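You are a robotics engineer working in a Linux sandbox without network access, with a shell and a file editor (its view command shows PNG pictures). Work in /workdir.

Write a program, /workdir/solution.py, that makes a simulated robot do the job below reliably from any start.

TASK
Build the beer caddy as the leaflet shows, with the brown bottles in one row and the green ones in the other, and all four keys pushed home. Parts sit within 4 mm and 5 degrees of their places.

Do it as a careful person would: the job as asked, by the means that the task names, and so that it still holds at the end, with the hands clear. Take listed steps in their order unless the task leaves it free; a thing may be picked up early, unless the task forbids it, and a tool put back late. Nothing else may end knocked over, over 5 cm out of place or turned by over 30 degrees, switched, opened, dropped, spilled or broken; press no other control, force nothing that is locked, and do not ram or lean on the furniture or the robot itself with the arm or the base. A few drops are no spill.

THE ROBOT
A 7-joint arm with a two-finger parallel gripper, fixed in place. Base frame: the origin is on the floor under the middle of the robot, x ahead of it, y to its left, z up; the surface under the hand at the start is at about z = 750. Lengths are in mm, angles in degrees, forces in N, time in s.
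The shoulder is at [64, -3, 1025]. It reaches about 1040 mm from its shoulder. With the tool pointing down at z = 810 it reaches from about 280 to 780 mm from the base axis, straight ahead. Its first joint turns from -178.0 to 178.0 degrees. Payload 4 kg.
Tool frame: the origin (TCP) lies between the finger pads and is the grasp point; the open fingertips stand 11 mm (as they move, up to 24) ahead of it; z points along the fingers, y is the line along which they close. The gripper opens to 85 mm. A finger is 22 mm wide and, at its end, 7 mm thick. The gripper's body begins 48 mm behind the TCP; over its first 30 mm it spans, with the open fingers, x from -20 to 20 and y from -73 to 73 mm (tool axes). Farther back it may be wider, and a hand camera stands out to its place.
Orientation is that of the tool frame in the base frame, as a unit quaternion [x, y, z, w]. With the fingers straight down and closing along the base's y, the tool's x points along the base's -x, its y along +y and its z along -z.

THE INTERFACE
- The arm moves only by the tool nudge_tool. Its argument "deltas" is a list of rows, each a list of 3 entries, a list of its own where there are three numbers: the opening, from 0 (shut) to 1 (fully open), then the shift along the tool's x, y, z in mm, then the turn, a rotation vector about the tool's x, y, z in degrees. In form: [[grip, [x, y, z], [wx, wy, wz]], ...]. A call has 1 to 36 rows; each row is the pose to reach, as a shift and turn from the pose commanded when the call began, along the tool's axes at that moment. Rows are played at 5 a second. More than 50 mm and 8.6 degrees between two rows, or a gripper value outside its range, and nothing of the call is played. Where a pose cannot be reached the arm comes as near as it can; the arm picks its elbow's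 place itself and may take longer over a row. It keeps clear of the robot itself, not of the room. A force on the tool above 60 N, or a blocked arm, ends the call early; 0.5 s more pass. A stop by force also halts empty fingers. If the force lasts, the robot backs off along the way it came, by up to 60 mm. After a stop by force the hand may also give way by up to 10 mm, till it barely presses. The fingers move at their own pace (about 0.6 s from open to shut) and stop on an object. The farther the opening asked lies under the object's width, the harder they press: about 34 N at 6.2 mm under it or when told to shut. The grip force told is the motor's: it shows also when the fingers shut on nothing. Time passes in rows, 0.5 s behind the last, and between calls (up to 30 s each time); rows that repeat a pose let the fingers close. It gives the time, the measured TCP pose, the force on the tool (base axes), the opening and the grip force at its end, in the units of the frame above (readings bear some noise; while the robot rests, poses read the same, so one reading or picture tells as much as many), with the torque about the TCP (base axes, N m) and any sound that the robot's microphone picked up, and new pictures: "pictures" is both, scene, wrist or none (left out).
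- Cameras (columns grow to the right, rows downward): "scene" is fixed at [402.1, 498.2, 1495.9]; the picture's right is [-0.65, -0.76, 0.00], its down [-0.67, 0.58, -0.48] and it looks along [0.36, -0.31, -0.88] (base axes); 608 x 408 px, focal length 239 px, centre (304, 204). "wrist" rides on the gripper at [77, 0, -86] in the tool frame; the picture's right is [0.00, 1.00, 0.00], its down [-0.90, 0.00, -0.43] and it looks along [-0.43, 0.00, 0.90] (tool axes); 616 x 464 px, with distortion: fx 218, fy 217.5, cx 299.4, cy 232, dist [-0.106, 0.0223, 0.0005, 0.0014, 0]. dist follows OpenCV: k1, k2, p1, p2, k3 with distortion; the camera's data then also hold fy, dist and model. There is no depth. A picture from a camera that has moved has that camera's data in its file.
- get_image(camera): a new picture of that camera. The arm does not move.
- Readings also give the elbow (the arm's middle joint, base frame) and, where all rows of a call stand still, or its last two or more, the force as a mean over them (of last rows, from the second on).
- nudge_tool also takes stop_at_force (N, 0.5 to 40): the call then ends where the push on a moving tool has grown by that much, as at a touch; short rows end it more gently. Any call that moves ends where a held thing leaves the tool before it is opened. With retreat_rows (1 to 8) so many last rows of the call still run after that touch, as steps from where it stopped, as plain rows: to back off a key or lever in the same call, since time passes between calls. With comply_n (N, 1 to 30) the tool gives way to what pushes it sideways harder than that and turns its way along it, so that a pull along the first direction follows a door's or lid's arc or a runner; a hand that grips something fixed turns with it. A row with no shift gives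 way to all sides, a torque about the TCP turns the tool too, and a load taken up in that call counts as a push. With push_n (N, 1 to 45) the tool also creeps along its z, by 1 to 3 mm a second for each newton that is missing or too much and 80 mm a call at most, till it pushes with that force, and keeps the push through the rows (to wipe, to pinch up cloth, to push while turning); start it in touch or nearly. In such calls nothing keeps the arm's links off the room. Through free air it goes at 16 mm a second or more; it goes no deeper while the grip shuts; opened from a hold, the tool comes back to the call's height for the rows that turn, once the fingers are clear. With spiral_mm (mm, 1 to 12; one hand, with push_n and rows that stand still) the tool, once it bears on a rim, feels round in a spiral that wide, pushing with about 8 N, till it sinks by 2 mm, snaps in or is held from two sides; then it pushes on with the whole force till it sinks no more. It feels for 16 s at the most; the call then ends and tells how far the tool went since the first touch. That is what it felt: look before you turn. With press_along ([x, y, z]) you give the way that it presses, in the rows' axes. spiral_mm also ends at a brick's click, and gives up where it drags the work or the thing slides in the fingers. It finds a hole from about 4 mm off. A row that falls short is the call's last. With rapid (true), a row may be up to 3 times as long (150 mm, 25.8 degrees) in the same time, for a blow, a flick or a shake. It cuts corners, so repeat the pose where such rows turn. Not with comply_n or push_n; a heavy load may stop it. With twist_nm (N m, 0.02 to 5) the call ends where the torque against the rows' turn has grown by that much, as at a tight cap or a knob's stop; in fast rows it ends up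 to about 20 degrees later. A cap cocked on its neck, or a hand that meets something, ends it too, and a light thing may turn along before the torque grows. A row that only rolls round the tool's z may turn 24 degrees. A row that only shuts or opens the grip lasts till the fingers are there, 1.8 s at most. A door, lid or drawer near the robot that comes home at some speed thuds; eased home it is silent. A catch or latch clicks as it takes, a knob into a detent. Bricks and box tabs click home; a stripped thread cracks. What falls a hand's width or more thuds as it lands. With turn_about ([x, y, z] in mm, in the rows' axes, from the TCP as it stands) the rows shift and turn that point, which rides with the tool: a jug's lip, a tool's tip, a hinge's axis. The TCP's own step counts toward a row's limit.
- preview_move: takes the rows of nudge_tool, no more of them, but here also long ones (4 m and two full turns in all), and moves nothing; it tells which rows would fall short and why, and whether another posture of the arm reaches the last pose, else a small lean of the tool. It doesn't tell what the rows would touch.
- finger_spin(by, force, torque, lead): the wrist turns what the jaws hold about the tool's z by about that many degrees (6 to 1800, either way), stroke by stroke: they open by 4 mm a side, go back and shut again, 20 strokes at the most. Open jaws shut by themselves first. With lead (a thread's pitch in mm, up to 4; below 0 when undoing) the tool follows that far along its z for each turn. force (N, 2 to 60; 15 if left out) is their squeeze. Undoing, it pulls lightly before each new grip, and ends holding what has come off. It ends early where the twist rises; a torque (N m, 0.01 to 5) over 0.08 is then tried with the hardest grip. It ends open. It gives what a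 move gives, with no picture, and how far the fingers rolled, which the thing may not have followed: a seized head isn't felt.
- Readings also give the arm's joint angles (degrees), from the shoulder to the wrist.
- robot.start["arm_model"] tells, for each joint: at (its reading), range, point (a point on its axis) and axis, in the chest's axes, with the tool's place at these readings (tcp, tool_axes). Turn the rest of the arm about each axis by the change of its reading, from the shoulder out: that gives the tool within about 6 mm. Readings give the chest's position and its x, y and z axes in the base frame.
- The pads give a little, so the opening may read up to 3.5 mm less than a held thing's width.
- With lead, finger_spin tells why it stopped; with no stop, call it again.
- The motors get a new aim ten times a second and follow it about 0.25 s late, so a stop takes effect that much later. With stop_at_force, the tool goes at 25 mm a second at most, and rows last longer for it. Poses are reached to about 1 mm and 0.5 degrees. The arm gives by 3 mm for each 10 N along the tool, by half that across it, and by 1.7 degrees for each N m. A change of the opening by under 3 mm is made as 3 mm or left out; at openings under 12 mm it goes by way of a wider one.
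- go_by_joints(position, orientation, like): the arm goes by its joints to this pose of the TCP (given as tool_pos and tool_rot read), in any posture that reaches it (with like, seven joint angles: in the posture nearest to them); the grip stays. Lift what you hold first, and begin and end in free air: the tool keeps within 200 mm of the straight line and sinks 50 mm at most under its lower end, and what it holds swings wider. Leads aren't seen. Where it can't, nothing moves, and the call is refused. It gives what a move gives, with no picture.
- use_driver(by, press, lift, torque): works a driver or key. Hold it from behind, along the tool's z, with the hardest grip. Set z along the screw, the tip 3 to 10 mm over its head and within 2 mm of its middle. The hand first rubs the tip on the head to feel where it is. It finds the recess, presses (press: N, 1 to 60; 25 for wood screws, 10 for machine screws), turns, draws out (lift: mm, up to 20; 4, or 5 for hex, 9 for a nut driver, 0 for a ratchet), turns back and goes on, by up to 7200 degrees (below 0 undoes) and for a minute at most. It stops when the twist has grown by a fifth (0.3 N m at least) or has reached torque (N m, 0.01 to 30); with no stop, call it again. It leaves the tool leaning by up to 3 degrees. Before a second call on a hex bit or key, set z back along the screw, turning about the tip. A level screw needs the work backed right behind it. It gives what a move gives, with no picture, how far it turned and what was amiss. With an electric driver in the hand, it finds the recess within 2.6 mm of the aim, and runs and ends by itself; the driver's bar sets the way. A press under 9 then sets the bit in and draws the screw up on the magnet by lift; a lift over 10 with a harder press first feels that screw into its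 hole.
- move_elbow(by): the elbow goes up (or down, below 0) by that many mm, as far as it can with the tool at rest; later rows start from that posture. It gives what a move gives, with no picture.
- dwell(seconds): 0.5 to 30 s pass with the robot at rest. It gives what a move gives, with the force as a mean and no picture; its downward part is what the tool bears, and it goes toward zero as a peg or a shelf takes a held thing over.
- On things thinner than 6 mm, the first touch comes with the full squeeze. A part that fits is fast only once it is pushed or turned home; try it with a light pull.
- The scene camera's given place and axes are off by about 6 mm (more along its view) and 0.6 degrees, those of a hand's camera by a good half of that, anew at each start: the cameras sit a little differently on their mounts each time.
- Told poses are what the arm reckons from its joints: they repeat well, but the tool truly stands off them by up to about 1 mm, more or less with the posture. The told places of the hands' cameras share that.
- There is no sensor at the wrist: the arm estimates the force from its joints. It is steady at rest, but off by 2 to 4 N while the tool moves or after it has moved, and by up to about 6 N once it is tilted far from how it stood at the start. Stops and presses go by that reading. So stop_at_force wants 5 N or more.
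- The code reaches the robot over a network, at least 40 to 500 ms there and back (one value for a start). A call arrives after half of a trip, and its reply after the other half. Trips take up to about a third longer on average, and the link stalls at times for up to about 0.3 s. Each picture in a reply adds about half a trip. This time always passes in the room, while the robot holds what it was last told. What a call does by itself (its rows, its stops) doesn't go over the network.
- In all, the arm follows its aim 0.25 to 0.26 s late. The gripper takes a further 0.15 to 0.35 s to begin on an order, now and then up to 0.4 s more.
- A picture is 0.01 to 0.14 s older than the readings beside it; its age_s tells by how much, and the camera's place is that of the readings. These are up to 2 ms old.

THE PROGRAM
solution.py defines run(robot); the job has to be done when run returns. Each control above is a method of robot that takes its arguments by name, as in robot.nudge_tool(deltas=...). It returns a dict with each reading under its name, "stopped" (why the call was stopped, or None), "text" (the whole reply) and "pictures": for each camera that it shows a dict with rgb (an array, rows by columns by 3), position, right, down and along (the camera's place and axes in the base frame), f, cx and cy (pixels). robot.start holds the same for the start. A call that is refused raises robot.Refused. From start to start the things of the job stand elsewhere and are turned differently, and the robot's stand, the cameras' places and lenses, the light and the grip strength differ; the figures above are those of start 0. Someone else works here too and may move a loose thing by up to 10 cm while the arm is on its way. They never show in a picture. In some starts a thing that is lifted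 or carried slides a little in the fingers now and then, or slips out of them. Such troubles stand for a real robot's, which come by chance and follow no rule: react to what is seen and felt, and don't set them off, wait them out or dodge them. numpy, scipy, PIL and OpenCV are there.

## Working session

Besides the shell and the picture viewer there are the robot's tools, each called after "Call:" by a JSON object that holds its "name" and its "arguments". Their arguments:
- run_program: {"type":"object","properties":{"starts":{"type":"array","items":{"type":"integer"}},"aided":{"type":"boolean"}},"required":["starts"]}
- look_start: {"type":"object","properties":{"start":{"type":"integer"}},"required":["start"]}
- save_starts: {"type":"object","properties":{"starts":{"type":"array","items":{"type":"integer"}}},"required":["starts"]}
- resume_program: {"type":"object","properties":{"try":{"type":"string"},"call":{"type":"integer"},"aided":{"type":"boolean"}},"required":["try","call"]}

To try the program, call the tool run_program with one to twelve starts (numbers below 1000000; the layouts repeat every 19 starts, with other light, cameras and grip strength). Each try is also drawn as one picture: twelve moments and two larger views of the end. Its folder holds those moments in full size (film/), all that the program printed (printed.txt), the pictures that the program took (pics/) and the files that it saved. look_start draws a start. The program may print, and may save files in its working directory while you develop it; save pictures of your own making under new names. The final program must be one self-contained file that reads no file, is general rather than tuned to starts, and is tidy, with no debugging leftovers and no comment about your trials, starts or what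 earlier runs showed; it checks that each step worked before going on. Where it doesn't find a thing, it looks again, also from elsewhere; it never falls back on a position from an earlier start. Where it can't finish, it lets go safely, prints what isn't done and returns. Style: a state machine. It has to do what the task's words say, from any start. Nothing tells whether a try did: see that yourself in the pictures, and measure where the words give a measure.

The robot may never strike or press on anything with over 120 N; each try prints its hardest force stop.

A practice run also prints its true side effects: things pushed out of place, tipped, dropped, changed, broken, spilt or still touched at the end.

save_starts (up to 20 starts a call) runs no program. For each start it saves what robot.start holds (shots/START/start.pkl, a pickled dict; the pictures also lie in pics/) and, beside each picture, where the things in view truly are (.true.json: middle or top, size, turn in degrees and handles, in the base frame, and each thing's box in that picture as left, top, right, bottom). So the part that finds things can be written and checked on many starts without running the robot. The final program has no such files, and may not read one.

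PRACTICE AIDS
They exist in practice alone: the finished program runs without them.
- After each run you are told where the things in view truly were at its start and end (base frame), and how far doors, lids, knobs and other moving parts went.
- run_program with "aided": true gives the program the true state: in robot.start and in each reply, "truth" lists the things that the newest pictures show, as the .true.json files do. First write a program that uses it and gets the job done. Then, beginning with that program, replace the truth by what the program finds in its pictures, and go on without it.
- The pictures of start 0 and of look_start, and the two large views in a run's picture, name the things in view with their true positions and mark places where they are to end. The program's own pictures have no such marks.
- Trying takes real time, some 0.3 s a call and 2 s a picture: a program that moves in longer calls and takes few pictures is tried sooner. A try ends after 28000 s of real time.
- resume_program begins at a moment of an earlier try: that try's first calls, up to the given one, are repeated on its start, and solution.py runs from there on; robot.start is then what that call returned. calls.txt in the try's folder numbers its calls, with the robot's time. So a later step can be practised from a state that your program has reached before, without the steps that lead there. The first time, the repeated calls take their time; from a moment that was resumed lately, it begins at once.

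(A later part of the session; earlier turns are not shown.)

```bash
cd /workdir && cat src/e_find.py
```

```text
# ---------------------------------------------------------------- finding things

class Chart:
    """Level maps of the table's surroundings, as a set of views shows them."""

    def __init__(self, views, low=(190, -750), high=(1050, 750), cell=3.0):
        self.views, self.low, self.cell = views, np.array(low, float), cell
        self.grid = np.stack(np.meshgrid(np.arange(low[0], high[0], cell), np.arange(low[1], high[1], cell)), -1)
        self.maps = {}

    def level(self, colour, z):
        if (colour, z) not in self.maps:
            points = np.dstack([self.grid, np.full(self.grid.shape[:2], z)])
            self.maps[colour, z] = evidence(self.views, colour, points, 0.04 * len(self.views)).astype(np.float32)
        return self.maps[colour, z]

    def match(self, pattern, yaw=0.0):
        """The pattern's score at each cell. A pattern lists (colour, height, weight, points in x and y)."""
        score = 0.0
        for colour, z, weight, points in pattern:
            cells = np.round(points[:, :2] @ turn(z=yaw)[:2, :2].T / self.cell).astype(int)
            half = np.abs(cells).max()
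            kernel = np.zeros((2 * half + 1, 2 * half + 1), np.float32)
            np.add.at(kernel, (cells[:, 1] + half, cells[:, 0] + half), weight / len(cells))
            score = score + cv2.filter2D(self.level(colour, z), -1, kernel, borderType=cv2.BORDER_CONSTANT)
        return score

    def peaks(self, pattern, yaws=(0.0,), count=1, apart=40.0):
        """The best places of a pattern: (score, x, y, yaw)."""
        scores = np.array([self.match(pattern, yaw) for yaw in yaws])
        best, found = scores.max(0), []
        for _ in range(count):
            row, column = np.unravel_index(best.argmax(), best.shape)
            found.append((best[row, column], *self.grid[row, column], yaws[scores[:, row, column].argmax()]))
            best[norm(self.grid - self.grid[row, column]) < apart] = -9
        return found


def outline_pattern(colour, placed, z, base, rim=12.0):
    """The cut through some shapes at a height has the colour, and a rim round it hasn't."""
    points = box(np.arange(-200, 201, 3), np.arange(-200, 201, 3), [z])
    distance = np.min([shape.distance(carry(inv(T), points)) for shape, T in placed], 0)
    return [(colour, base + z, 1.0, points[distance < 0.1]),
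            (colour, base + z, -1.0, points[(distance > 3) & (distance < 3 + rim)])]


def carry_all(poses, points):
    return points @ poses[:, :3, :3].transpose(0, 2, 1) + poses[:, None, :3, 3]


def face_spots(centre, size, count):
    """Points spread over a box's faces, each with its share of the face as a vector along the face's normal."""
    steps = (np.arange(count) + 0.5) / count - 0.5
    spots = np.vstack([np.roll(box((-0.5, 0.5), steps, steps), axis, 1) for axis in range(3)])
    areas = np.repeat(np.diag(np.prod(size) / np.array(size)) / count ** 2, 2 * count ** 2, 0)
    return centre + spots * size, areas


KEY_HEAD = np.array([0.0, 0.0, 33.0])
KEY_FACES = [("orange", 1.0, *face_spots(KEY_HEAD, (14, 22, 22), 4)),
             ("shank", 0.5, *face_spots((0, 0, 10), (13, 9, 18), 2))]


def key_likeness(views, poses):
    """The area of a key's outline that has its colours, less the area that hasn't, in units of its head."""
    total, weight = 0.0, 0.1
    for view in views:
        sight = view.eye - carry(poses[0], KEY_HEAD)
        local = sight / norm(sight) @ poses[:, :3, :3]
        shown = sample(view.unmasked, view.pixels(carry(poses[0], KEY_FACES[0][2]))).mean() ** 2
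        for colour, worth, points, areas in KEY_FACES if shown > 0.1 else ():
            pixels = view.pixels(carry_all(poses, points))
            agreement = (2 * sample(view.colours[colour], pixels) - 1) * sample(view.unmasked, pixels)
            total = total + shown * worth * np.sum(agreement * np.abs(local @ areas.T), 1) / 1100
        weight += shown
    return total / weight + np.zeros(len(poses))


def likeness(views, kind, poses):
    """For each pose of a part, how well its marks show their colours (0 to 1)."""
    poses = np.asarray(poses).reshape(-1, 4, 4)
    if kind is key_kind:
        return key_likeness(views, poses)
    total = 0.0
    for colour, points in kind.marks:
        total = total + evidence(views, colour, carry_all(poses, points)).mean(1) * len(points)
    return total / sum(len(points) for _, points in kind.marks)


def poses_from(values):
    poses = np.tile(np.eye(4), (len(values), 1, 1))
    poses[:, :3, :3], poses[:, :3, 3] = Rotation.from_rotvec(values[:, 3:], degrees=True).as_matrix(), values[:, :3]
    return poses


def settle(views, kind, pose, leeway, tries=150):
    """Varies a pose along and about the base axes till the part's colours agree best."""
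    pivot = shift(*carry(pose, KEY_HEAD if kind is key_kind else kind.shape.centre))
    chance = np.random.default_rng(0)
    mean, spread = np.zeros(6), np.array(leeway, float)
    for _ in range(5):
        values = mean + spread * chance.standard_normal((tries, 6))
        best = values[np.argsort(-likeness(views, kind, pivot @ poses_from(values) @ inv(pivot) @ pose))[:tries // 12]]
        mean, spread = best.mean(0), np.minimum(1.2 * best.std(0), spread)
    pose = pivot @ screw(mean) @ inv(pivot) @ pose
    return likeness(views, kind, pose)[0], pose


def fit_pose(views, placed, pose, leeway, others=(), reaches=(5, 3, 2, 2)):
    """Fits a rigid group of shapes by its edges, shifting and turning it along and about the base axes."""
    pivot = shift(*carry(pose @ placed[0][1], placed[0][0].centre))
    free = np.flatnonzero(leeway)

    def moved(values):
        full = np.zeros(6)
        full[free] = values
        return pivot @ screw(full) @ inv(pivot) @ pose

    fit = fit_edges(views, lambda values, _: [(shape, moved(values) @ T) for shape, T in placed],
                    np.array(leeway, float)[free], reaches, others, group=len(placed))
    fit.pose = moved(fit.values)
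    return fit


def level_leeway(mm, degrees):
    return mm, mm, 0, 0, 0, degrees


def alone(shape):
    return [(shape, np.eye(4))]


def calibrate(views, floor, reaches, others=()):
    """Finds the correction of the camera's place together with the floor's pose. Returns that pose."""
    def moved(values):
        return floor @ flat(values[6], values[7], 0, values[8])

    fit = fit_edges(views, lambda values, _: [(FLOOR, moved(values))], (5, 5, 5, 0.6, 0.6, 0.6, 5, 5, 4), reaches, others,
                    mount=lambda values: screw(values[:6]), start=np.r_[unscrew(views[0].camera.mount), 0, 0, 0])
    return moved(fit.values) if fit.share > 0.3 else None


def spot_floor(chart):
    score, x, y, yaw = chart.peaks(outline_pattern("wood", alone(FLOOR), 25, TABLE), np.arange(0, 180, 4))[0]
    return flat(x, y, TABLE, yaw) if score > 0.4 else None


def find_rack(chart):
    panels = [(kind.shape, T) for kind, T in RACK_SLOTS]
    pale = [(kind.shape, T) for kind, T in RACK_SLOTS if kind is not side_kind]
    base = TABLE + BOARD
    pattern = outline_pattern("bright", pale[:3], 50, base, 20) + outline_pattern("bright", pale[3:], 200, base, 30)
    pattern.append(("table", base, -1.0, box((-150, -135, 135, 150), np.arange(-190, 20, 10), [0])))
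    pattern.append(("table", base, 1.0, box((-175, 175), np.arange(-190, 60, 10), [0])))
    score, x, y, yaw = chart.peaks(pattern, np.arange(-45, 46, 3))[0]
    fit = fit_pose(chart.views, panels + alone(RACK), flat(x, y, base, yaw), level_leeway(5, 3), (), (6, 4, 3, 2))
    return fit.pose if score > 1.0 and fit.share > 0.35 else None


def find_tray(chart):
    base = TABLE + BOARD
    xs, ys = np.arange(-150, 151, 10), np.arange(-70, 181, 10)
    pattern = outline_pattern("wood", alone(Shape(TRAY.solids[1:5])), 23, base) + [
        ("table", base, -1.0, np.vstack([box(xs, (-72, 182), [0]), box((-150, 150), ys, [0])])),
        ("table", base, 1.0, np.vstack([box(xs, (-90, 200), [0]), box((-168, 168), ys, [0])]))]
    score, x, y, yaw = chart.peaks(pattern, np.arange(-45, 46, 3))[0]
    fit = fit_pose(chart.views, alone(TRAY), flat(x, y, base, yaw), level_leeway(4, 3), (), (4, 3, 2, 2))
    return fit.pose if score > 0.6 else None


def find_leaflet(chart):
    def band(z, xs):
        return box(xs, [LEAFLET_SLOPE * z], [0])

    wide = np.arange(-200, 201, 10)
    pattern = [("white", TABLE + 12, 1.0, band(12, wide)), ("white", TABLE, -1.0, box(wide, (-8, -16), [0])),
               ("white", TABLE + 220, 0.5, band(220, wide)), ("white", TABLE + 120, 1.0, band(120, (-202, -190, 190, 202))),
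               ("white", TABLE + 120, -1.0, band(120, (-230, -220, 220, 230)))]
    score, x, y, yaw = chart.peaks(pattern, np.arange(-140, -39, 2))[0]
    return flat(x, y, TABLE, yaw) if score > 1.0 else None


def find_table(chart):
    """A map of the cells that are well within the table's top."""
    green = cv2.morphologyEx((chart.level("table", TABLE) > 0.6).astype(np.uint8), cv2.MORPH_OPEN, np.ones((7, 7)))
    table = np.zeros_like(green)
    cv2.fillConvexPoly(table, cv2.convexHull(cv2.findNonZero(green)), 1)
    return cv2.erode(table, np.ones((7, 7)), borderValue=0) > 0


def lying(kind, centre, yaw, roll=0.0):
    """A bottle or key on its side, with its head or neck along yaw."""
    return shift(*centre) @ turn(z=yaw) @ turn(y=90) @ turn(z=roll) @ shift(*-kind.shape.centre)


def refit_bottle(views, kind, pose, others=()):
    if tilt_of(pose) < 45:
        return fit_pose(views, alone(BOTTLE), pose, (4, 4, 0, 0, 0, 0), others, (4, 3, 2, 2))
    return fit_pose(views, alone(BOTTLE), pose, (5, 5, 4, 4, 4, 4), others, (6, 4, 3, 2))


def find_bottles(chart, world, kind, count):
    """Poses of up to `count` loose bottles of a kind, standing or lying."""
    (glass, _), (cap, _) = kind.marks
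    views, starts = chart.views, []
    standing = [(cap, TABLE + 195, 1.0, circle(7, 0)), (cap, TABLE + 195, -0.7, circle(24, 0)),
                (glass, TABLE + 150, 0.7, circle(6, 0)), (glass, TABLE + 70, 0.7, circle(15, 0))]
    for _, x, y, _ in chart.peaks(standing, count=count + 3):
        starts.append(settle(views, kind, shift(x, y, world.ground((x, y, 0))), (4, 4, 0, 0, 0, 0), tries=60)[1])
    on_its_side = outline_pattern(glass, [(BOTTLE, lying(kind, (0, 0, 0), 0))], 0, TABLE + 30)
    for _, x, y, yaw in chart.peaks(on_its_side, np.arange(0, 360, 10), 3, 70):
        starts.append(settle(views, kind, lying(kind, (x, y, world.ground((x, y, 0)) + 27.6), yaw), (3, 3, 3, 3, 3, 3))[1])
    offers = []
    for start in starts:
        fit = refit_bottle(views, kind, start)
        offers.append((likeness(views, kind, fit.pose)[0] * min(fit.share, fit.count / 250), fit.pose))
    found, axis = [], box([0], [0], np.arange(20, 181, 10))
    taken = [(t.shape, t.pose) for t in world.built()] + world.fixtures()
    for score, pose in sorted(offers, key=lambda offer: -offer[0]):
        free = all(shape.distance(carry(inv(T) @ pose, axis)).min() > 4 for shape, T in taken + found)
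        if score > 0.2 and free and len(found) < count:
            found.append((BOTTLE, pose))
    return [pose for _, pose in found]


def fit_key(views, world, head):
    """Tries the ways a key can rest near a point, and returns the best score and pose."""
    ground, offers = world.ground(head), []
    others = [(shape, T) for shape, T in world.bodies() if shape is not KEY]
    rests = [(np.eye(4), ground + 33, 180), (turn(y=90), ground + 7, 360), (turn(x=90), ground + 11, 360),
             (turn(x=180), ground + 11, 180)]
    if ground > TABLE and norm(carry(world.tray, SOCKETS)[:, :2] - head[:2]).min() < 12:
        rests[0] = np.eye(4), ground + SOCKET_TOP + 11, 180

    def offer(start, search, leeway, handicap):
        fit = fit_pose(views, alone(KEY), settle(views, key_kind, start, search)[1], leeway, others, (2, 1.5))
        sunk = max(0.0, TABLE - 1 - carry(fit.pose, KEY.corners)[:, 2].min())
        handicap += 0.03 * sunk + 0.15 * (fit.pose[2, 2] < -0.7)
        offers.append((0.7 * likeness(views, key_kind, fit.pose)[0] + 0.5 * fit.share - handicap, fit.pose))

    around, lump = box(np.arange(-14, 15, 2), np.arange(-14, 15, 2), [0]), box((-6, 6), (-6, 6), (-6, 6))
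    for rest, z, period in rests:
        spots = around + (head[0], head[1], z)
        x, y, _ = spots[(evidence(views, "orange", spots[:, None] + lump).mean(1) - 0.004 * norm(around)).argmax()]
        tried = [flat(x + dx, y + dy, z, yaw) @ rest @ shift(*-KEY_HEAD)
                 for yaw in range(0, period, 15) for dx in (-2, 0, 2) for dy in (-2, 0, 2)]
        offer(tried[likeness(views, key_kind, tried).argmax()], level_leeway(1.5, 8), level_leeway(1.5, 6), 0.0)
    for _, start in sorted(offers, key=lambda offer: -offer[0])[:3]:
        offer(start, (2, 2, 4, 15, 15, 15), (1.5, 1.5, 1.5, 6, 6, 6), 0.07)
    return max(offers, key=lambda offer: offer[0])


def find_keys(chart, world, count):
    """Poses of up to `count` loose keys."""
    offers = []
    for z in TABLE + np.arange(8, 45, 9):
        pattern = [("orange", z, 1.0, circle(4, 0, 6)), ("orange", z, -1.0, circle(21, 0, 16))]
        offers += [(score, np.array([x, y, z])) for score, x, y, _ in chart.peaks(pattern, count=8, apart=18)]
    found, tried = [], [carry(t.pose, KEY_HEAD) for t in world.built(key_kind)]
    for score, head in sorted(offers, key=lambda offer: -offer[0]):
        if score > 0.55 and all(norm((head - other) * (1, 1, 0.4)) > 17 for other in tried) and len(found) <= count:
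            fit, pose = fit_key(chart.views, world, head)
            if all(norm(carry(pose, KEY_HEAD) - other) > 12 for other in tried):
                found.append((score + fit, pose))
            tried += [head, carry(pose, KEY_HEAD)]
    return [pose for _, pose in sorted(found, key=lambda offer: -offer[0])[:count]]


def refit(views, world, thing):
    """Fits a loose part near its last pose. The fit's `found` tells whether the part is there."""
    others = world.bodies([thing])
    resting = np.abs(thing.pose[2, :3]).max() > 0.999
    if thing.kind in BOTTLES:
        fit = refit_bottle(views, thing.kind, thing.pose, others)
    elif thing.kind is key_kind:
        leeway = level_leeway(2, 5) if resting else (1.5, 1.5, 1, 3, 3, 3)
        fit = fit_pose(views, alone(KEY), thing.pose, leeway, others, (4, 3, 2, 2))
    else:
        leeway = level_leeway(3, 1.5) if resting else (2, 2, 1, 1, 1, 1)
        fit = fit_pose(views, alone(thing.shape), thing.pose, leeway, others, (6, 4, 3, 2))
    fit.found = fit.share > (0.4 if thing.kind in BOTTLES else 0.5) and fit.count > 12
    return fit


class Sighting:
    """The edges of a held part, just where a picture shows them, in the tool's frame. It serves as a shape in fits."""
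    centre, radius = np.zeros(3), -np.inf

    def __init__(self, view, shape, held, others):
        fit = fit_edges([view], lambda values, _: [(shape, view.tool @ screw(values) @ held)],
                        (1, 0.5, 1, 0.3, 0.7, 0.5), (4, 3, 2), others)
        pose = view.tool @ screw(fit.values) @ held
        points, ways = shape.edges(carry(inv(pose), view.eye))
        points, ways = carry(pose, points), ways @ pose[:3, :3].T
        pixels, _, contrast = find_edges(view, points, ways, 2.0)
        shown = view.sees(points, [(shape, pose)] + others) & (contrast > 7)
        points = view.eye + view.rays(pixels) * norm(points - view.eye)[:, None]
        self.points, self.ways = carry(inv(view.tool), points[shown]), ways[shown] @ view.tool[:3, :3]

    def edges(self, eye):
        return self.points, self.ways

    def move(self, change):
        self.points, self.ways = carry(change, self.points), self.ways @ change[:3, :3].T


def fit_slide(view, sighting, kind, held, width):
    """Whether a part has slid down and swivelled between the pads since it was sighted. The fit's `change` is that
    move in the tool's frame, or None. The edges that run from pad to pad tell most. A bottle that swivels shows
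    rims that were hidden."""
    down = -view.tool[2, :3]
    pads = shift(z=fingertip(width) - 11) @ turn(y=np.degrees(np.arctan2(down[0], down[2])))
    aside = 2.0 if kind in BOTTLES + (key_kind,) else 0.6
    placed = alone(sighting) + [(LABELLED_BOTTLE, held)] * (kind in BOTTLES)

    def fit_from(slide, swivel, leeway):
        def change(values):
            return pads @ screw(values + (0, 0, slide, 0, swivel, 0)) @ inv(pads)

        fit = fit_edges([view], lambda values, _: [(shape, view.tool @ change(values) @ T) for shape, T in placed],
                        leeway, (5, 3, 2, 1.5))
        fit.change = change(fit.values)
        weights = 1 + 3 * (np.abs(fit.ways @ view.tool[:3, 1]) > (0.8 if kind in BOTTLES else 0.95))
        fit.merit = (np.sum((fit.borne_out - 0.4) * weights) / np.sqrt(len(placed) ** 2 * len(sighting.points) + 1)
                     - slide / 40 - abs(swivel) / 30 - 0.3 * max(0, -1 - slide - fit.values[2]))
        return fit

    still = fit_from(0, 0, (0.7, 0.4, 0.7, 0.2, 0.3, 0.2))
    still.change = None
    still.merit += 1.5
    slid = [fit_from(slide, sign * swivel, (aside, 0.3, 3, 0.3, 2.5, 0.3))
            for slide in (0, 4, 8, 12, 17) for swivel in (0, 3, 6, 9, 13, 17, 21) for sign in (1, -1)[:1 + (swivel > 0)]]
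    return max([still] + slid, key=lambda fit: fit.merit)


def fit_with_caddy(views, world, thing, place, leeway, starts=((0, 0, 0, 0, 0, 0),), pushes=()):
    """Fits six values of a part, whose pose is place(values, view, caddy, sway), together with the caddy's pose, the
    handle's sway and the lean of each end. Of several starts for the part, and for how far the caddy was pushed
    along its length, the one that the pictures bear out best wins."""
    built = [t for t in world.built() if t is not thing and t.kind not in BOTTLES]
    ends, others = world.built(end_kind), world.bodies(built + [thing])

    def caddy(values):
        return levelled(world.floor.pose) @ flat(*values[6:10]), world.sway + values[10]

    def layout(values, view):
        pose, sway = caddy(values)
        leans = {end: turn(x=lean) for end, lean in zip(ends, values[11:])}
        return [(thing.shape, place(values[:6], view, pose, sway))] + [
            (t.shape, pose @ swayed(t.seat, sway) @ leans.get(t, np.eye(4))) for t in built]

    def fit_from(part, push=0, sway=0):
        start = np.r_[part, push, 0, 0, 0, sway, np.zeros(len(ends))]
        fit = fit_edges(views, lambda values, view: layout(values + start, view),
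                        np.r_[leeway, 3, 3, 0.5, 1.5, 2, [0.3] * len(ends)], (6, 4, 3, 2, 2), others)
        fit.values = fit.values + start
        fit.caddy, fit.sway = caddy(fit.values)
        fit.merit -= (5 + norm(start)) * start.any()
        return fit

    fits = [fit_from(start) for start in starts] + [fit_from(starts[0], push) for push in pushes]
    if any(t.kind is handle_kind for t in built):
        fits += [fit_from(starts[0], 0, sway) for sway in (3, -3, 6, -6, 9, -9, 12, -12)]
    return max(fits, key=lambda fit: fit.merit)


def fit_hold(view, world, thing, held, leeway, pushes=()):
    """Fits a part's pose in the hand, close to where it is thought to be."""
    fit = fit_with_caddy([view], world, thing, lambda values, *_: view.tool @ screw(values) @ held,
                         leeway * np.array([1.5, 0.3, 1.2, 0.2, 0.6, 0.3]), pushes=pushes)
    fit.held = screw(fit.values[:6]) @ held
    return fit


def fit_seat(views, world, thing, along):
    """Fits how far a part is off its seat, in the caddy's axes; it may have stopped short on its way along a direction.
    The fit's `error` is that as a share of what the task allows."""
    def place(values, _, caddy, sway):
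        seat = swayed(thing.seat, world.sway if thing.kind is handle_kind else sway)
        pivot = shift(*carry(seat, thing.shape.centre))
        return caddy @ pivot @ screw(values) @ inv(pivot) @ seat

    shortfalls = (0, 3, -3, 6, -6, 10) if thing.kind is handle_kind else (0, 4, 8, 14, 22)
    fit = fit_with_caddy(views, world, thing, place, (2, 2, 2, 1.5, 1.5, 1.5),
                         [np.r_[-short * along, 0, 0, 0] for short in shortfalls])
    fit.pose = place(fit.values[:6], None, fit.caddy, fit.sway)
    fit.error = max(norm(fit.values[:3]) / 4, norm(fit.values[3:6]) / 5)
    if thing.kind is handle_kind:
        fit.error = max(norm(fit.values[1:3]) / 4, norm(fit.values[3:6]) / 3)
    return fit


def locate_caddy(chart, world):
    """Finds what is built so far, where it was or elsewhere."""
    placed = [(t.shape, swayed(t.seat, world.sway)) for t in world.built() if t.kind not in BOTTLES]
    others, before = world.bodies(world.things), world.floor.pose
    pattern = outline_pattern("wood", alone(FLOOR), 25, TABLE) if len(placed) < 5 else []
    for z in (100, 200) if len(placed) > 1 else ():
        pattern += outline_pattern("bright", [(END, t.seat) for t in world.built(end_kind)], z, TABLE, 25)
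    spots = chart.peaks(pattern, np.arange(0, 360 if len(placed) == 2 else 180, 4), 3)
    starts = [before] + [flat(x, y, TABLE, yaw + spin) for _, x, y, yaw in spots for spin in (0, 180)]
    fits = [fit_pose(chart.views, placed, T, level_leeway(4, 3), others, (8, 6, 4, 3, 2)) for T in starts
            if len(placed) == 1 or abs(wrap(yaw_of(T) - yaw_of(before))) < 90]
    best = max(fits, key=lambda fit: fit.share)
    if best.share > 0.3:
        world.set_caddy(min((best.pose @ spin for spin in floor_kind.symmetries),
                            key=lambda T: abs(wrap(yaw_of(T) - yaw_of(before)))))
    return best.share > 0.3


def find_panel(chart, world, thing):
    """The pose of a loose panel or of the handle, or None."""
    others = world.bodies([thing])
    fits = [fit_pose(chart.views, alone(thing.shape), thing.pose @ shift(x=x), level_leeway(2, 0.5), others, (3, 2, 2))
            for x in (0, 5, -5, 10, -10, 16, -16)]
    best = max(fits, key=lambda fit: fit.merit)
    return best.pose if best.share > 0.4 else None


def take_stock(chart, world):
    """Finds the loose bottles and keys anew."""
    world.things = [t for t in world.things if t.seat is not None or t.kind not in BOTTLES + (key_kind,)]
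    for kind in BOTTLES:
        world.things += [Thing(kind, T) for T in find_bottles(chart, world, kind, 3 - len(world.built(kind)))]
    hiding = [(t.shape, t.pose) for t in world.things if t.kind in BOTTLES]
    hiding += [(LEAFLET, world.leaflet)] * (world.leaflet is not None)
    uncovered = Chart([view.ignoring(hiding) for view in chart.views])
    world.things += [Thing(key_kind, T) for T in find_keys(uncovered, world, 4 - len(world.built(key_kind)))]
```

```bash
cd /workdir && cat src/f_arm.py dbg.py
```

```text
# ---------------------------------------------------------------- the arm

SHOULDER = np.array([60.0, 0.0, 1025.0])
UPPER_ARM, FOREARM, HAND_LENGTH = 420.8, 314.3, 309.5
ROLL_LIMIT = 168.0
FULL_OPENING = 85.0


def posture(T):
    """For the elbow-up arm at a tool pose: room to its limits (about degrees), the last joint's angle, the elbow."""
    wrist = T[:3, 3] - HAND_LENGTH * T[:3, 2] - SHOULDER
    reach = min((norm(wrist) - 242) / 2, (722 - norm(wrist)) / 2, (norm(wrist[:2]) - 150) / 2)
    span = np.clip(norm(wrist), 242, 722)
    bend = np.arccos((span ** 2 - UPPER_ARM ** 2 - FOREARM ** 2) / (2 * UPPER_ARM * FOREARM))
    lean = np.arccos(wrist[2] / norm(wrist)) - np.arcsin(FOREARM * np.sin(bend) / span)
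    swing = turn(z=bearing(wrist))
    R = (swing @ turn(y=np.degrees(lean + bend)))[:3, :3].T @ T[:3, :3] * (-1, -1, 1)
    twist, nod, roll = np.degrees([-np.arctan2(R[1, 2], R[0, 2]), np.arccos(np.clip(R[2, 2], -1, 1)),
                                   -np.arctan2(R[2, 1], -R[2, 0])])
    room = min(reach, 140 - abs(twist), nod - 10, 114 - nod)
    return room, roll, SHOULDER + carry(swing, UPPER_ARM * np.array([np.sin(lean), 0, np.cos(lean)]))


def reach_room(poses, roll=None):
    """The least room to the arm's limits along some poses. Given the last joint's angle now, the first pose is the
    present one, and the way is only asked not to lead farther beyond a limit than that is."""
    least, allowance = 99.0, None
    for T in poses:
        room, angle, _ = posture(T)
        start = roll is not None and allowance is None
        roll = angle if roll is None else roll + wrap(angle - roll)
        rooms = np.array([room, ROLL_LIMIT - abs(roll)])
        if allowance is None:
            allowance = np.maximum(0.0, 6.0 - rooms) * start
        least = min(least, np.min(rooms + allowance))
        if least < 0:
            break
    return least


def blend(A, B, fractions, winding=0):
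    """Poses between A and B. The turn about the upright takes `winding` extra rounds."""
    change = Rotation.from_matrix(B[:3, :3] @ A[:3, :3].T).as_quat()
    roll = wrap(2 * np.degrees(np.arctan2(change[2], change[3]))) + 360 * winding
    rest = unscrew(inv(turn(z=roll) @ A) @ B)[3:]
    poses = []
    for f in fractions:
        T = turn(z=roll * f) @ A @ turn(*rest * f)
        T[:3, 3] = A[:3, 3] + f * (B[:3, 3] - A[:3, 3])
        poses.append(T)
    return poses


def leg(A, B, step=40.0, winding=0, degrees=8.0):
    """Evenly spaced poses from A (left out) to B, no farther apart than a row may be."""
    probe = blend(A, B, (0.0, 0.01), winding)
    angle = 100 * norm(unscrew(inv(probe[0]) @ probe[1])[3:])
    count = max(1, int(np.ceil(max(norm(B[:3, 3] - A[:3, 3]) / step, angle / degrees) - 1e-6)))
    return blend(A, B, np.arange(1, count + 1) / count, winding)


def chain(poses, step):
    return poses[:1] + [T for A, B in zip(poses, poses[1:]) for T in leg(A, B, step)]


class Arm:
    """Moves the tool to poses in the base frame, and keeps the newest readings.

    Rows count from the commanded pose, which the robot doesn't tell; `aim` is a running estimate of it.
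    """

    def __init__(self, robot):
        self.robot, self.camera = robot, Camera()
        self.opening = FULL_OPENING
        self.read(robot.start)
        self.forget_aim()
        self.camera.place = inv(self.pose) @ self.view().told

    def read(self, reply):
        self.reply = reply
        self.pose = shift(*reply["tool_pos"])
        self.pose[:3, :3] = Rotation.from_quat(reply["tool_rot"]).as_matrix()
        self.force = np.array(reply["ft_force"], float)
        self.width = float(reply["gripper_width"])
        self.roll = float(reply["joint angles"][-1])

    def forget_aim(self):
        self.aim, self.doubt = self.pose.copy(), np.array([3.0, 0.4]) ** 2

    def learn_aim(self):
        """Draws the estimate toward the measured pose; for a tool that touches nothing."""
        gain = self.doubt / (self.doubt + np.array([0.4, 0.08]) ** 2)
        self.aim = self.aim @ screw(np.repeat(gain, 3) * unscrew(inv(self.aim) @ self.pose))
        self.doubt = (1 - gain) * self.doubt + np.array([0.15, 0.02]) ** 2

    def play(self, poses, opening=None, free=False, **options):
        """Plays the poses as rows. Returns False if the arm was stopped or fell short."""
        if opening is not None:
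            self.opening = float(np.clip(opening, 0, FULL_OPENING))
        for first in range(0, len(poses), 36):
            batch = poses[first:first + 36]
            rows = [unscrew(inv(self.aim) @ T) for T in batch]
            self.read(self.robot.nudge_tool(
                deltas=[[self.opening / FULL_OPENING, row[:3].tolist(), row[3:].tolist()] for row in rows],
                pictures="none", **options))
            self.fell_short = "out of reach" in self.reply["text"]
            if self.reply["stopped"] or self.fell_short:
                self.forget_aim()
                return False
            self.doubt[0] += self.doubt[1] * np.radians(norm(rows[-1][:3])) ** 2
            self.aim = batch[-1].copy()
        if free:
            self.learn_aim()
        return True

    def move(self, *goals, step=40.0, **options):
        return self.play(chain([self.aim, *goals], step)[1:] + [goals[-1]], **options)

    def lift_elbow(self):
        """The elbow sinks sideways as the hand rolls; this brings it back up."""
        sag = posture(self.pose)[2][2] - self.reply["elbow"][2]
        if sag > 35:
            self.read(self.robot.move_elbow(by=float(sag)))
            self.doubt += np.array([0.7, 0.1]) ** 2
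            self.learn_aim()

    def give(self, force):
        """How far the arm gives way to a force."""
        along = self.pose[:3, 2]
        return 0.15 * (force + along * (along @ force))

    def grip(self, opening):
        self.play([self.aim], opening)
        self.doubt[0] += 1.0

    def view(self):
        return View(self.robot.get_image(camera="wrist")["pictures"]["wrist"], self.camera, self.pose.copy(), self.width)


# ================= dev only
import pickle as _pk, time as _time, os as _os, traceback as _tb, io as _io
np.set_printoptions(precision=1, suppress=True, linewidth=200)
RESUME = None
STOP = None
_G = globals()
_LOG = []
def _registry():
    reg = {}
    for n, v in list(_G.items()):
        if isinstance(v, (Shape, Kind)) or (isinstance(v, type) and v.__module__ == Job.__module__): reg[n] = v
        if isinstance(v, Kind):
            for i, g in enumerate(v.grasps): reg['%s#%d' % (n, i)] = g
    return reg
_REG = _registry(); _IDS = {id(v): n for n, v in _REG.items()}
class _P(_pk.Pickler):
    def persistent_id(self, o):
        if isinstance(o, _Robot): return 'robot'
        if isinstance(o, View): return 'none'
        return _IDS.get(id(o))
class _U(_pk.Unpickler):
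    def persistent_load(self, n): return _R[0] if n == 'robot' else None if n == 'none' else _REG[n]
_R = [None]; _J = [None]; _SEEN = set()
class _Robot:
    def __init__(s, r, n=0): s.r, s.n, s.start, s.Refused, s.truth, s.t = r, n, r.start, r.Refused, None, 0
    def __getattr__(s, name):
        f = getattr(s.r, name)
        def call(**k):
            out = f(**k); s.n += 1; s.t = out.get('time', s.t)
            if 'truth' in out and name == 'get_image': s.truth = out['truth']
            if name == 'move_elbow': _F.write('   #%d rows elbow %.0f p %s q %s\n' % (s.n, k['by'], np.array(out['tool_pos']), np.round(out['joint angles']).astype(int)))
            if name == 'nudge_tool':
                extra = {a: b for a, b in out.items() if not a.startswith('joints allow') and a not in ('mean force', 'stopped', 'text', 'time', 'tool_pos', 'tool_rot', 'ft_force', 'ft_torque', 'gripper_width', 'finger_force', 'joint angles', 'elbow', 'chest position', 'chest axes', 'pictures', 'truth')}
                _F.write('   #%d rows %d sf %s p %s F %s w %.1f q %s\n' % (s.n, len(k['deltas']), k.get('stop_at_force'), np.array(out['tool_pos']), np.array(out['ft_force']), out['gripper_width'], np.round(out['joint angles']).astype(int)))
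                if out['stopped'] or extra: _say('   #%d STOP' % s.n, (out['stopped'] or '')[:60], {a: b for a, b in extra.items() if a not in (out['stopped'] or '')} or '', np.array(out['ft_force']))
            return out
        return call
_F = open('detail.txt', 'w', buffering=1)
def _say(*a):
    _F.write(' '.join(map(str, a)) + '\n')
def _truth(kind, pose):
    tr = _R[0].truth
    if not tr: return ''
    tr = tr['things'] if isinstance(tr, dict) else tr
    c = carry(pose, kind.shape.centre); word = {'brown bottle': 'amber', 'green bottle': 'bottle'}.get(kind.name, kind.name)
    m = [t for t in tr if word in t['name'] and 'centre' in t]
    if not m: return 'T?'
    t = min(m, key=lambda t: norm(t['centre'] - c))
    if kind in BOTTLES and norm(t['centre'] - c) > 45: return 'T?'
    return 'T-est %s yaw %s tilt %s/%.1f' % ((t['centre'] - c) @ pose[:3, :3], '-' if kind in BOTTLES else '%.1f' % wrap(t['yaw'] - yaw_of(pose), 90), t['tilt'], tilt_of(pose))
_view0 = Arm.view
def _view(self):
    v = _view0(self); v.n = _R[0].n; job = _J[0]; tr = _R[0].truth
    if tr and job and job.world.site is not None:
        mine = [carry(v.tool @ job.held if job.held is not None and t is job.transfer.thing else t.pose, t.shape.centre) for t in job.world.things]
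        for t in (tr['things'] if isinstance(tr, dict) else tr):
            if 'centre' in t and any(k in t['name'] for k in ('caddy', 'divider', 'key', 'ale bottle')) and norm(np.array(mine) - t['centre']).min() > 4 and (t['name'], tuple(t['centre'])) not in _SEEN:
                _SEEN.add((t['name'], tuple(t['centre']))); _say('   UNEXPECTED', t['name'], t['centre'], 'yaw', t['yaw'], 'tilt', t['tilt'], 'off %.0f' % norm(np.array(mine) - t['centre']).min())
    return v
Arm.view = _view
def _rec(name, views, things):
    _LOG.append(dict(name=name, views=[(v.n, v.tool, v.opening) for v in views], told=[v.told[:3,3] for v in views], mount=views[0].camera.mount, gains=views[0].camera.gains, things=[(_IDS[id(s)], T) for s, T in things]))
    return '[%d] %s pic %s' % (len(_LOG) - 1, name, views[-1].n)
def _wrap(name, report):
    f = _G[name]
    def g(*a, **k):
        t = _time.process_time(); r = f(*a, **k)
        try: _say('  ', report(r, *a, **k), '(%.1fs)' % (_time.process_time() - t))
        except Exception: _say(_tb.format_exc())
        return r
    _G[name] = g
_wrap('refit', lambda f, views, w, th: '%s %s d %s sh %.2f n %d %s' % (_rec('refit', views, [(th.shape, f.pose)] + w.bodies([th])), th.kind.name, f.values, f.share, f.count, _truth(th.kind, f.pose)))
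_wrap('fit_hold', lambda f, v, w, th, held, *a: '%s xzp %s cad %s sh %.2f n %d sup %.2f %s | %s' % (_rec('hold', [v], [(th.shape, v.tool @ f.held)] + [(t.shape, f.caddy @ swayed(t.seat, f.sway)) for t in w.built() if t is not th]), f.values[[0, 2, 4]], f.values[6:11], f.share, f.count, f.support, _truth(th.kind, v.tool @ f.held), _truth(floor_kind, f.caddy).split(' yaw')[0]))
def _slide(f, v, s, kind, width):
    job = _J[0]; P = v.tool @ (np.eye(4) if f.change is None else f.change) @ job.held
    out = _rec('slide', [v], [(kind.shape, P)]); _LOG[-1].update(points=s.points, ways=s.ways, held=job.held, width=width)
    return '%s %s sh %.2f n %d %s' % (out, 'still' if f.change is None else 'SLID %s' % unscrew(f.change)[[0, 2, 4]], f.share, len(s.points), _truth(kind, P))
_wrap('fit_slide', _slide)
_wrap('find_panel', lambda r, ch, w, th: '%s %s' % (_rec('panel', ch.views, [(th.shape, th.pose if r is None else r)] + w.bodies([th])), None if r is None else (carry(r, th.shape.centre), _truth(th.kind, r))))
_S0 = Sighting.__init__
def _S1(self, v, shape, held, others):
    _S0(self, v, shape, held, others); _rec('sight', [v], [(shape, v.tool @ held)] + others)
Sighting.__init__ = _S1
def _seat(f, w, th):
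    seat = swayed(th.seat, w.sway if th.kind is handle_kind else f.sway); pv = shift(*carry(seat, th.shape.centre)); return f.caddy @ pv @ screw(f.values[:6]) @ inv(pv) @ seat
_wrap('fit_seat', lambda f, views, w, th, *a: '%s d %s cad %s sh %.2f n %d err %.2f %s' % (_rec('seat', views, [(th.shape, _seat(f, w, th))] + [(t.shape, f.caddy @ swayed(t.seat, f.sway)) for t in w.built() if t is not th]), f.values[:6], f.values[6:11], f.share, f.count, f.error, _truth(th.kind, _seat(f, w, th))))
_wrap('fit_key', lambda r, views, w, head: '%s score %.2f at %s z %s %s' % (_rec('key', views, [(KEY, r[1])]), r[0], carry(r[1], KEY.centre), np.round(r[1][2, :3] * 100), _truth(key_kind, r[1])))
_wrap('calibrate', lambda r, views, *a: 'mount %s %s' % (np.round(unscrew(views[0].camera.mount), 2).tolist(), None if r is None else (r[:2, 3], round(yaw_of(r), 2), _truth(floor_kind, r))))
_wrap('choose_site', lambda r, *a: 'site %s' % (None if r is None else (r[:2, 3], round(yaw_of(r))),))
_wrap('plan_transfer', lambda r, *a: 'plan %s' % (None if r is None else '%s: %s at %s tilt %d g%d -> %s' % (r.step.title, r.thing.kind.name, r.thing.middle, tilt_of(r.thing.pose), r.thing.kind.grasps.index(r.grasp), r.step.way[-1][:3, 3])))
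_wrap('take_stock', lambda r, ch, w: '%s %s' % (_rec('stock', ch.views, w.bodies()), ['%s %d,%d t%d' % (t.kind.name[:5], *t.middle[:2], tilt_of(t.pose)) for t in w.loose()]))
_touch0 = Job.touch
def _touch(self, *a, **k):
    r = _touch0(self, *a, **k); _say('   touch beyond %.1f' % r); return r
Job.touch = _touch
def _save(job, name):
    _os.makedirs('st', exist_ok=True); ch = job.world.chart
    if ch is not None: keep = ch.maps, ch.grid; ch.maps, ch.grid = {}, None
    reply = job.arm.reply; job.arm.reply = None
    with open('st/%d_%s.pkl' % (_R[0].n, name), 'wb') as f: _P(f).dump((job, name, _R[0].n))
    job.arm.reply = reply
    if ch is not None: ch.maps, ch.grid = keep
def _state(name):
    f = getattr(Job, name)
    def g(self):
        _J[0] = self
        _say('%s  call %d t %.0f real %.0f job %d' % (name.upper(), _R[0].n, _R[0].t, _time.time() - _T0, self.done))
        if name in ('plan', 'carry', 'align', 'insert', 'recover', 'pick', 'finish', 'check'): _save(self, name)
        if STOP is not None and name == 'plan' and self.done >= STOP: return None
        try: return f(self)
        except Trouble as e: _say('TROUBLE', e); raise
    g.__name__ = name; setattr(Job, name, g)
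for _n in 'rise survey calibrate plan inspect pick carry approach align insert release verify press recover check finish let_go'.split():
    if hasattr(Job, _n): _state(_n)
def run(robot):
    global _T0
    _T0 = _time.time(); _R[0] = _Robot(robot)
    try:
        if RESUME:
            job, name, _R[0].n = _U(_io.BytesIO(__import__('base64').b64decode(RESUME))).load(); job.arm.read(robot.start)
            if job.world.chart is not None: job.world.chart.views = []
            fresh = Job.__new__(Job); a0 = Arm.__init__; Arm.__init__ = lambda s, r: None; fresh.__init__(None); Arm.__init__ = a0
            for k, v in fresh.__dict__.items(): job.__dict__.setdefault(k, v)
            if name == 'plan' and job.done < 16: job.jobs = fresh.jobs
            for k, v in World().__dict__.items(): job.world.__dict__.setdefault(k, v)
            job.run(getattr(job, name))
        else:
            job = Job(_R[0]); job.run(job.rise)
        print('END job', job.done, 'calls', _R[0].n, 't %.0f real %.0f' % (_R[0].t, _time.time() - _T0))
    except Exception:
        print(_tb.format_exc()[-900:])
    finally:
        _pk.dump(_LOG, open('log.pkl', 'wb'))
```

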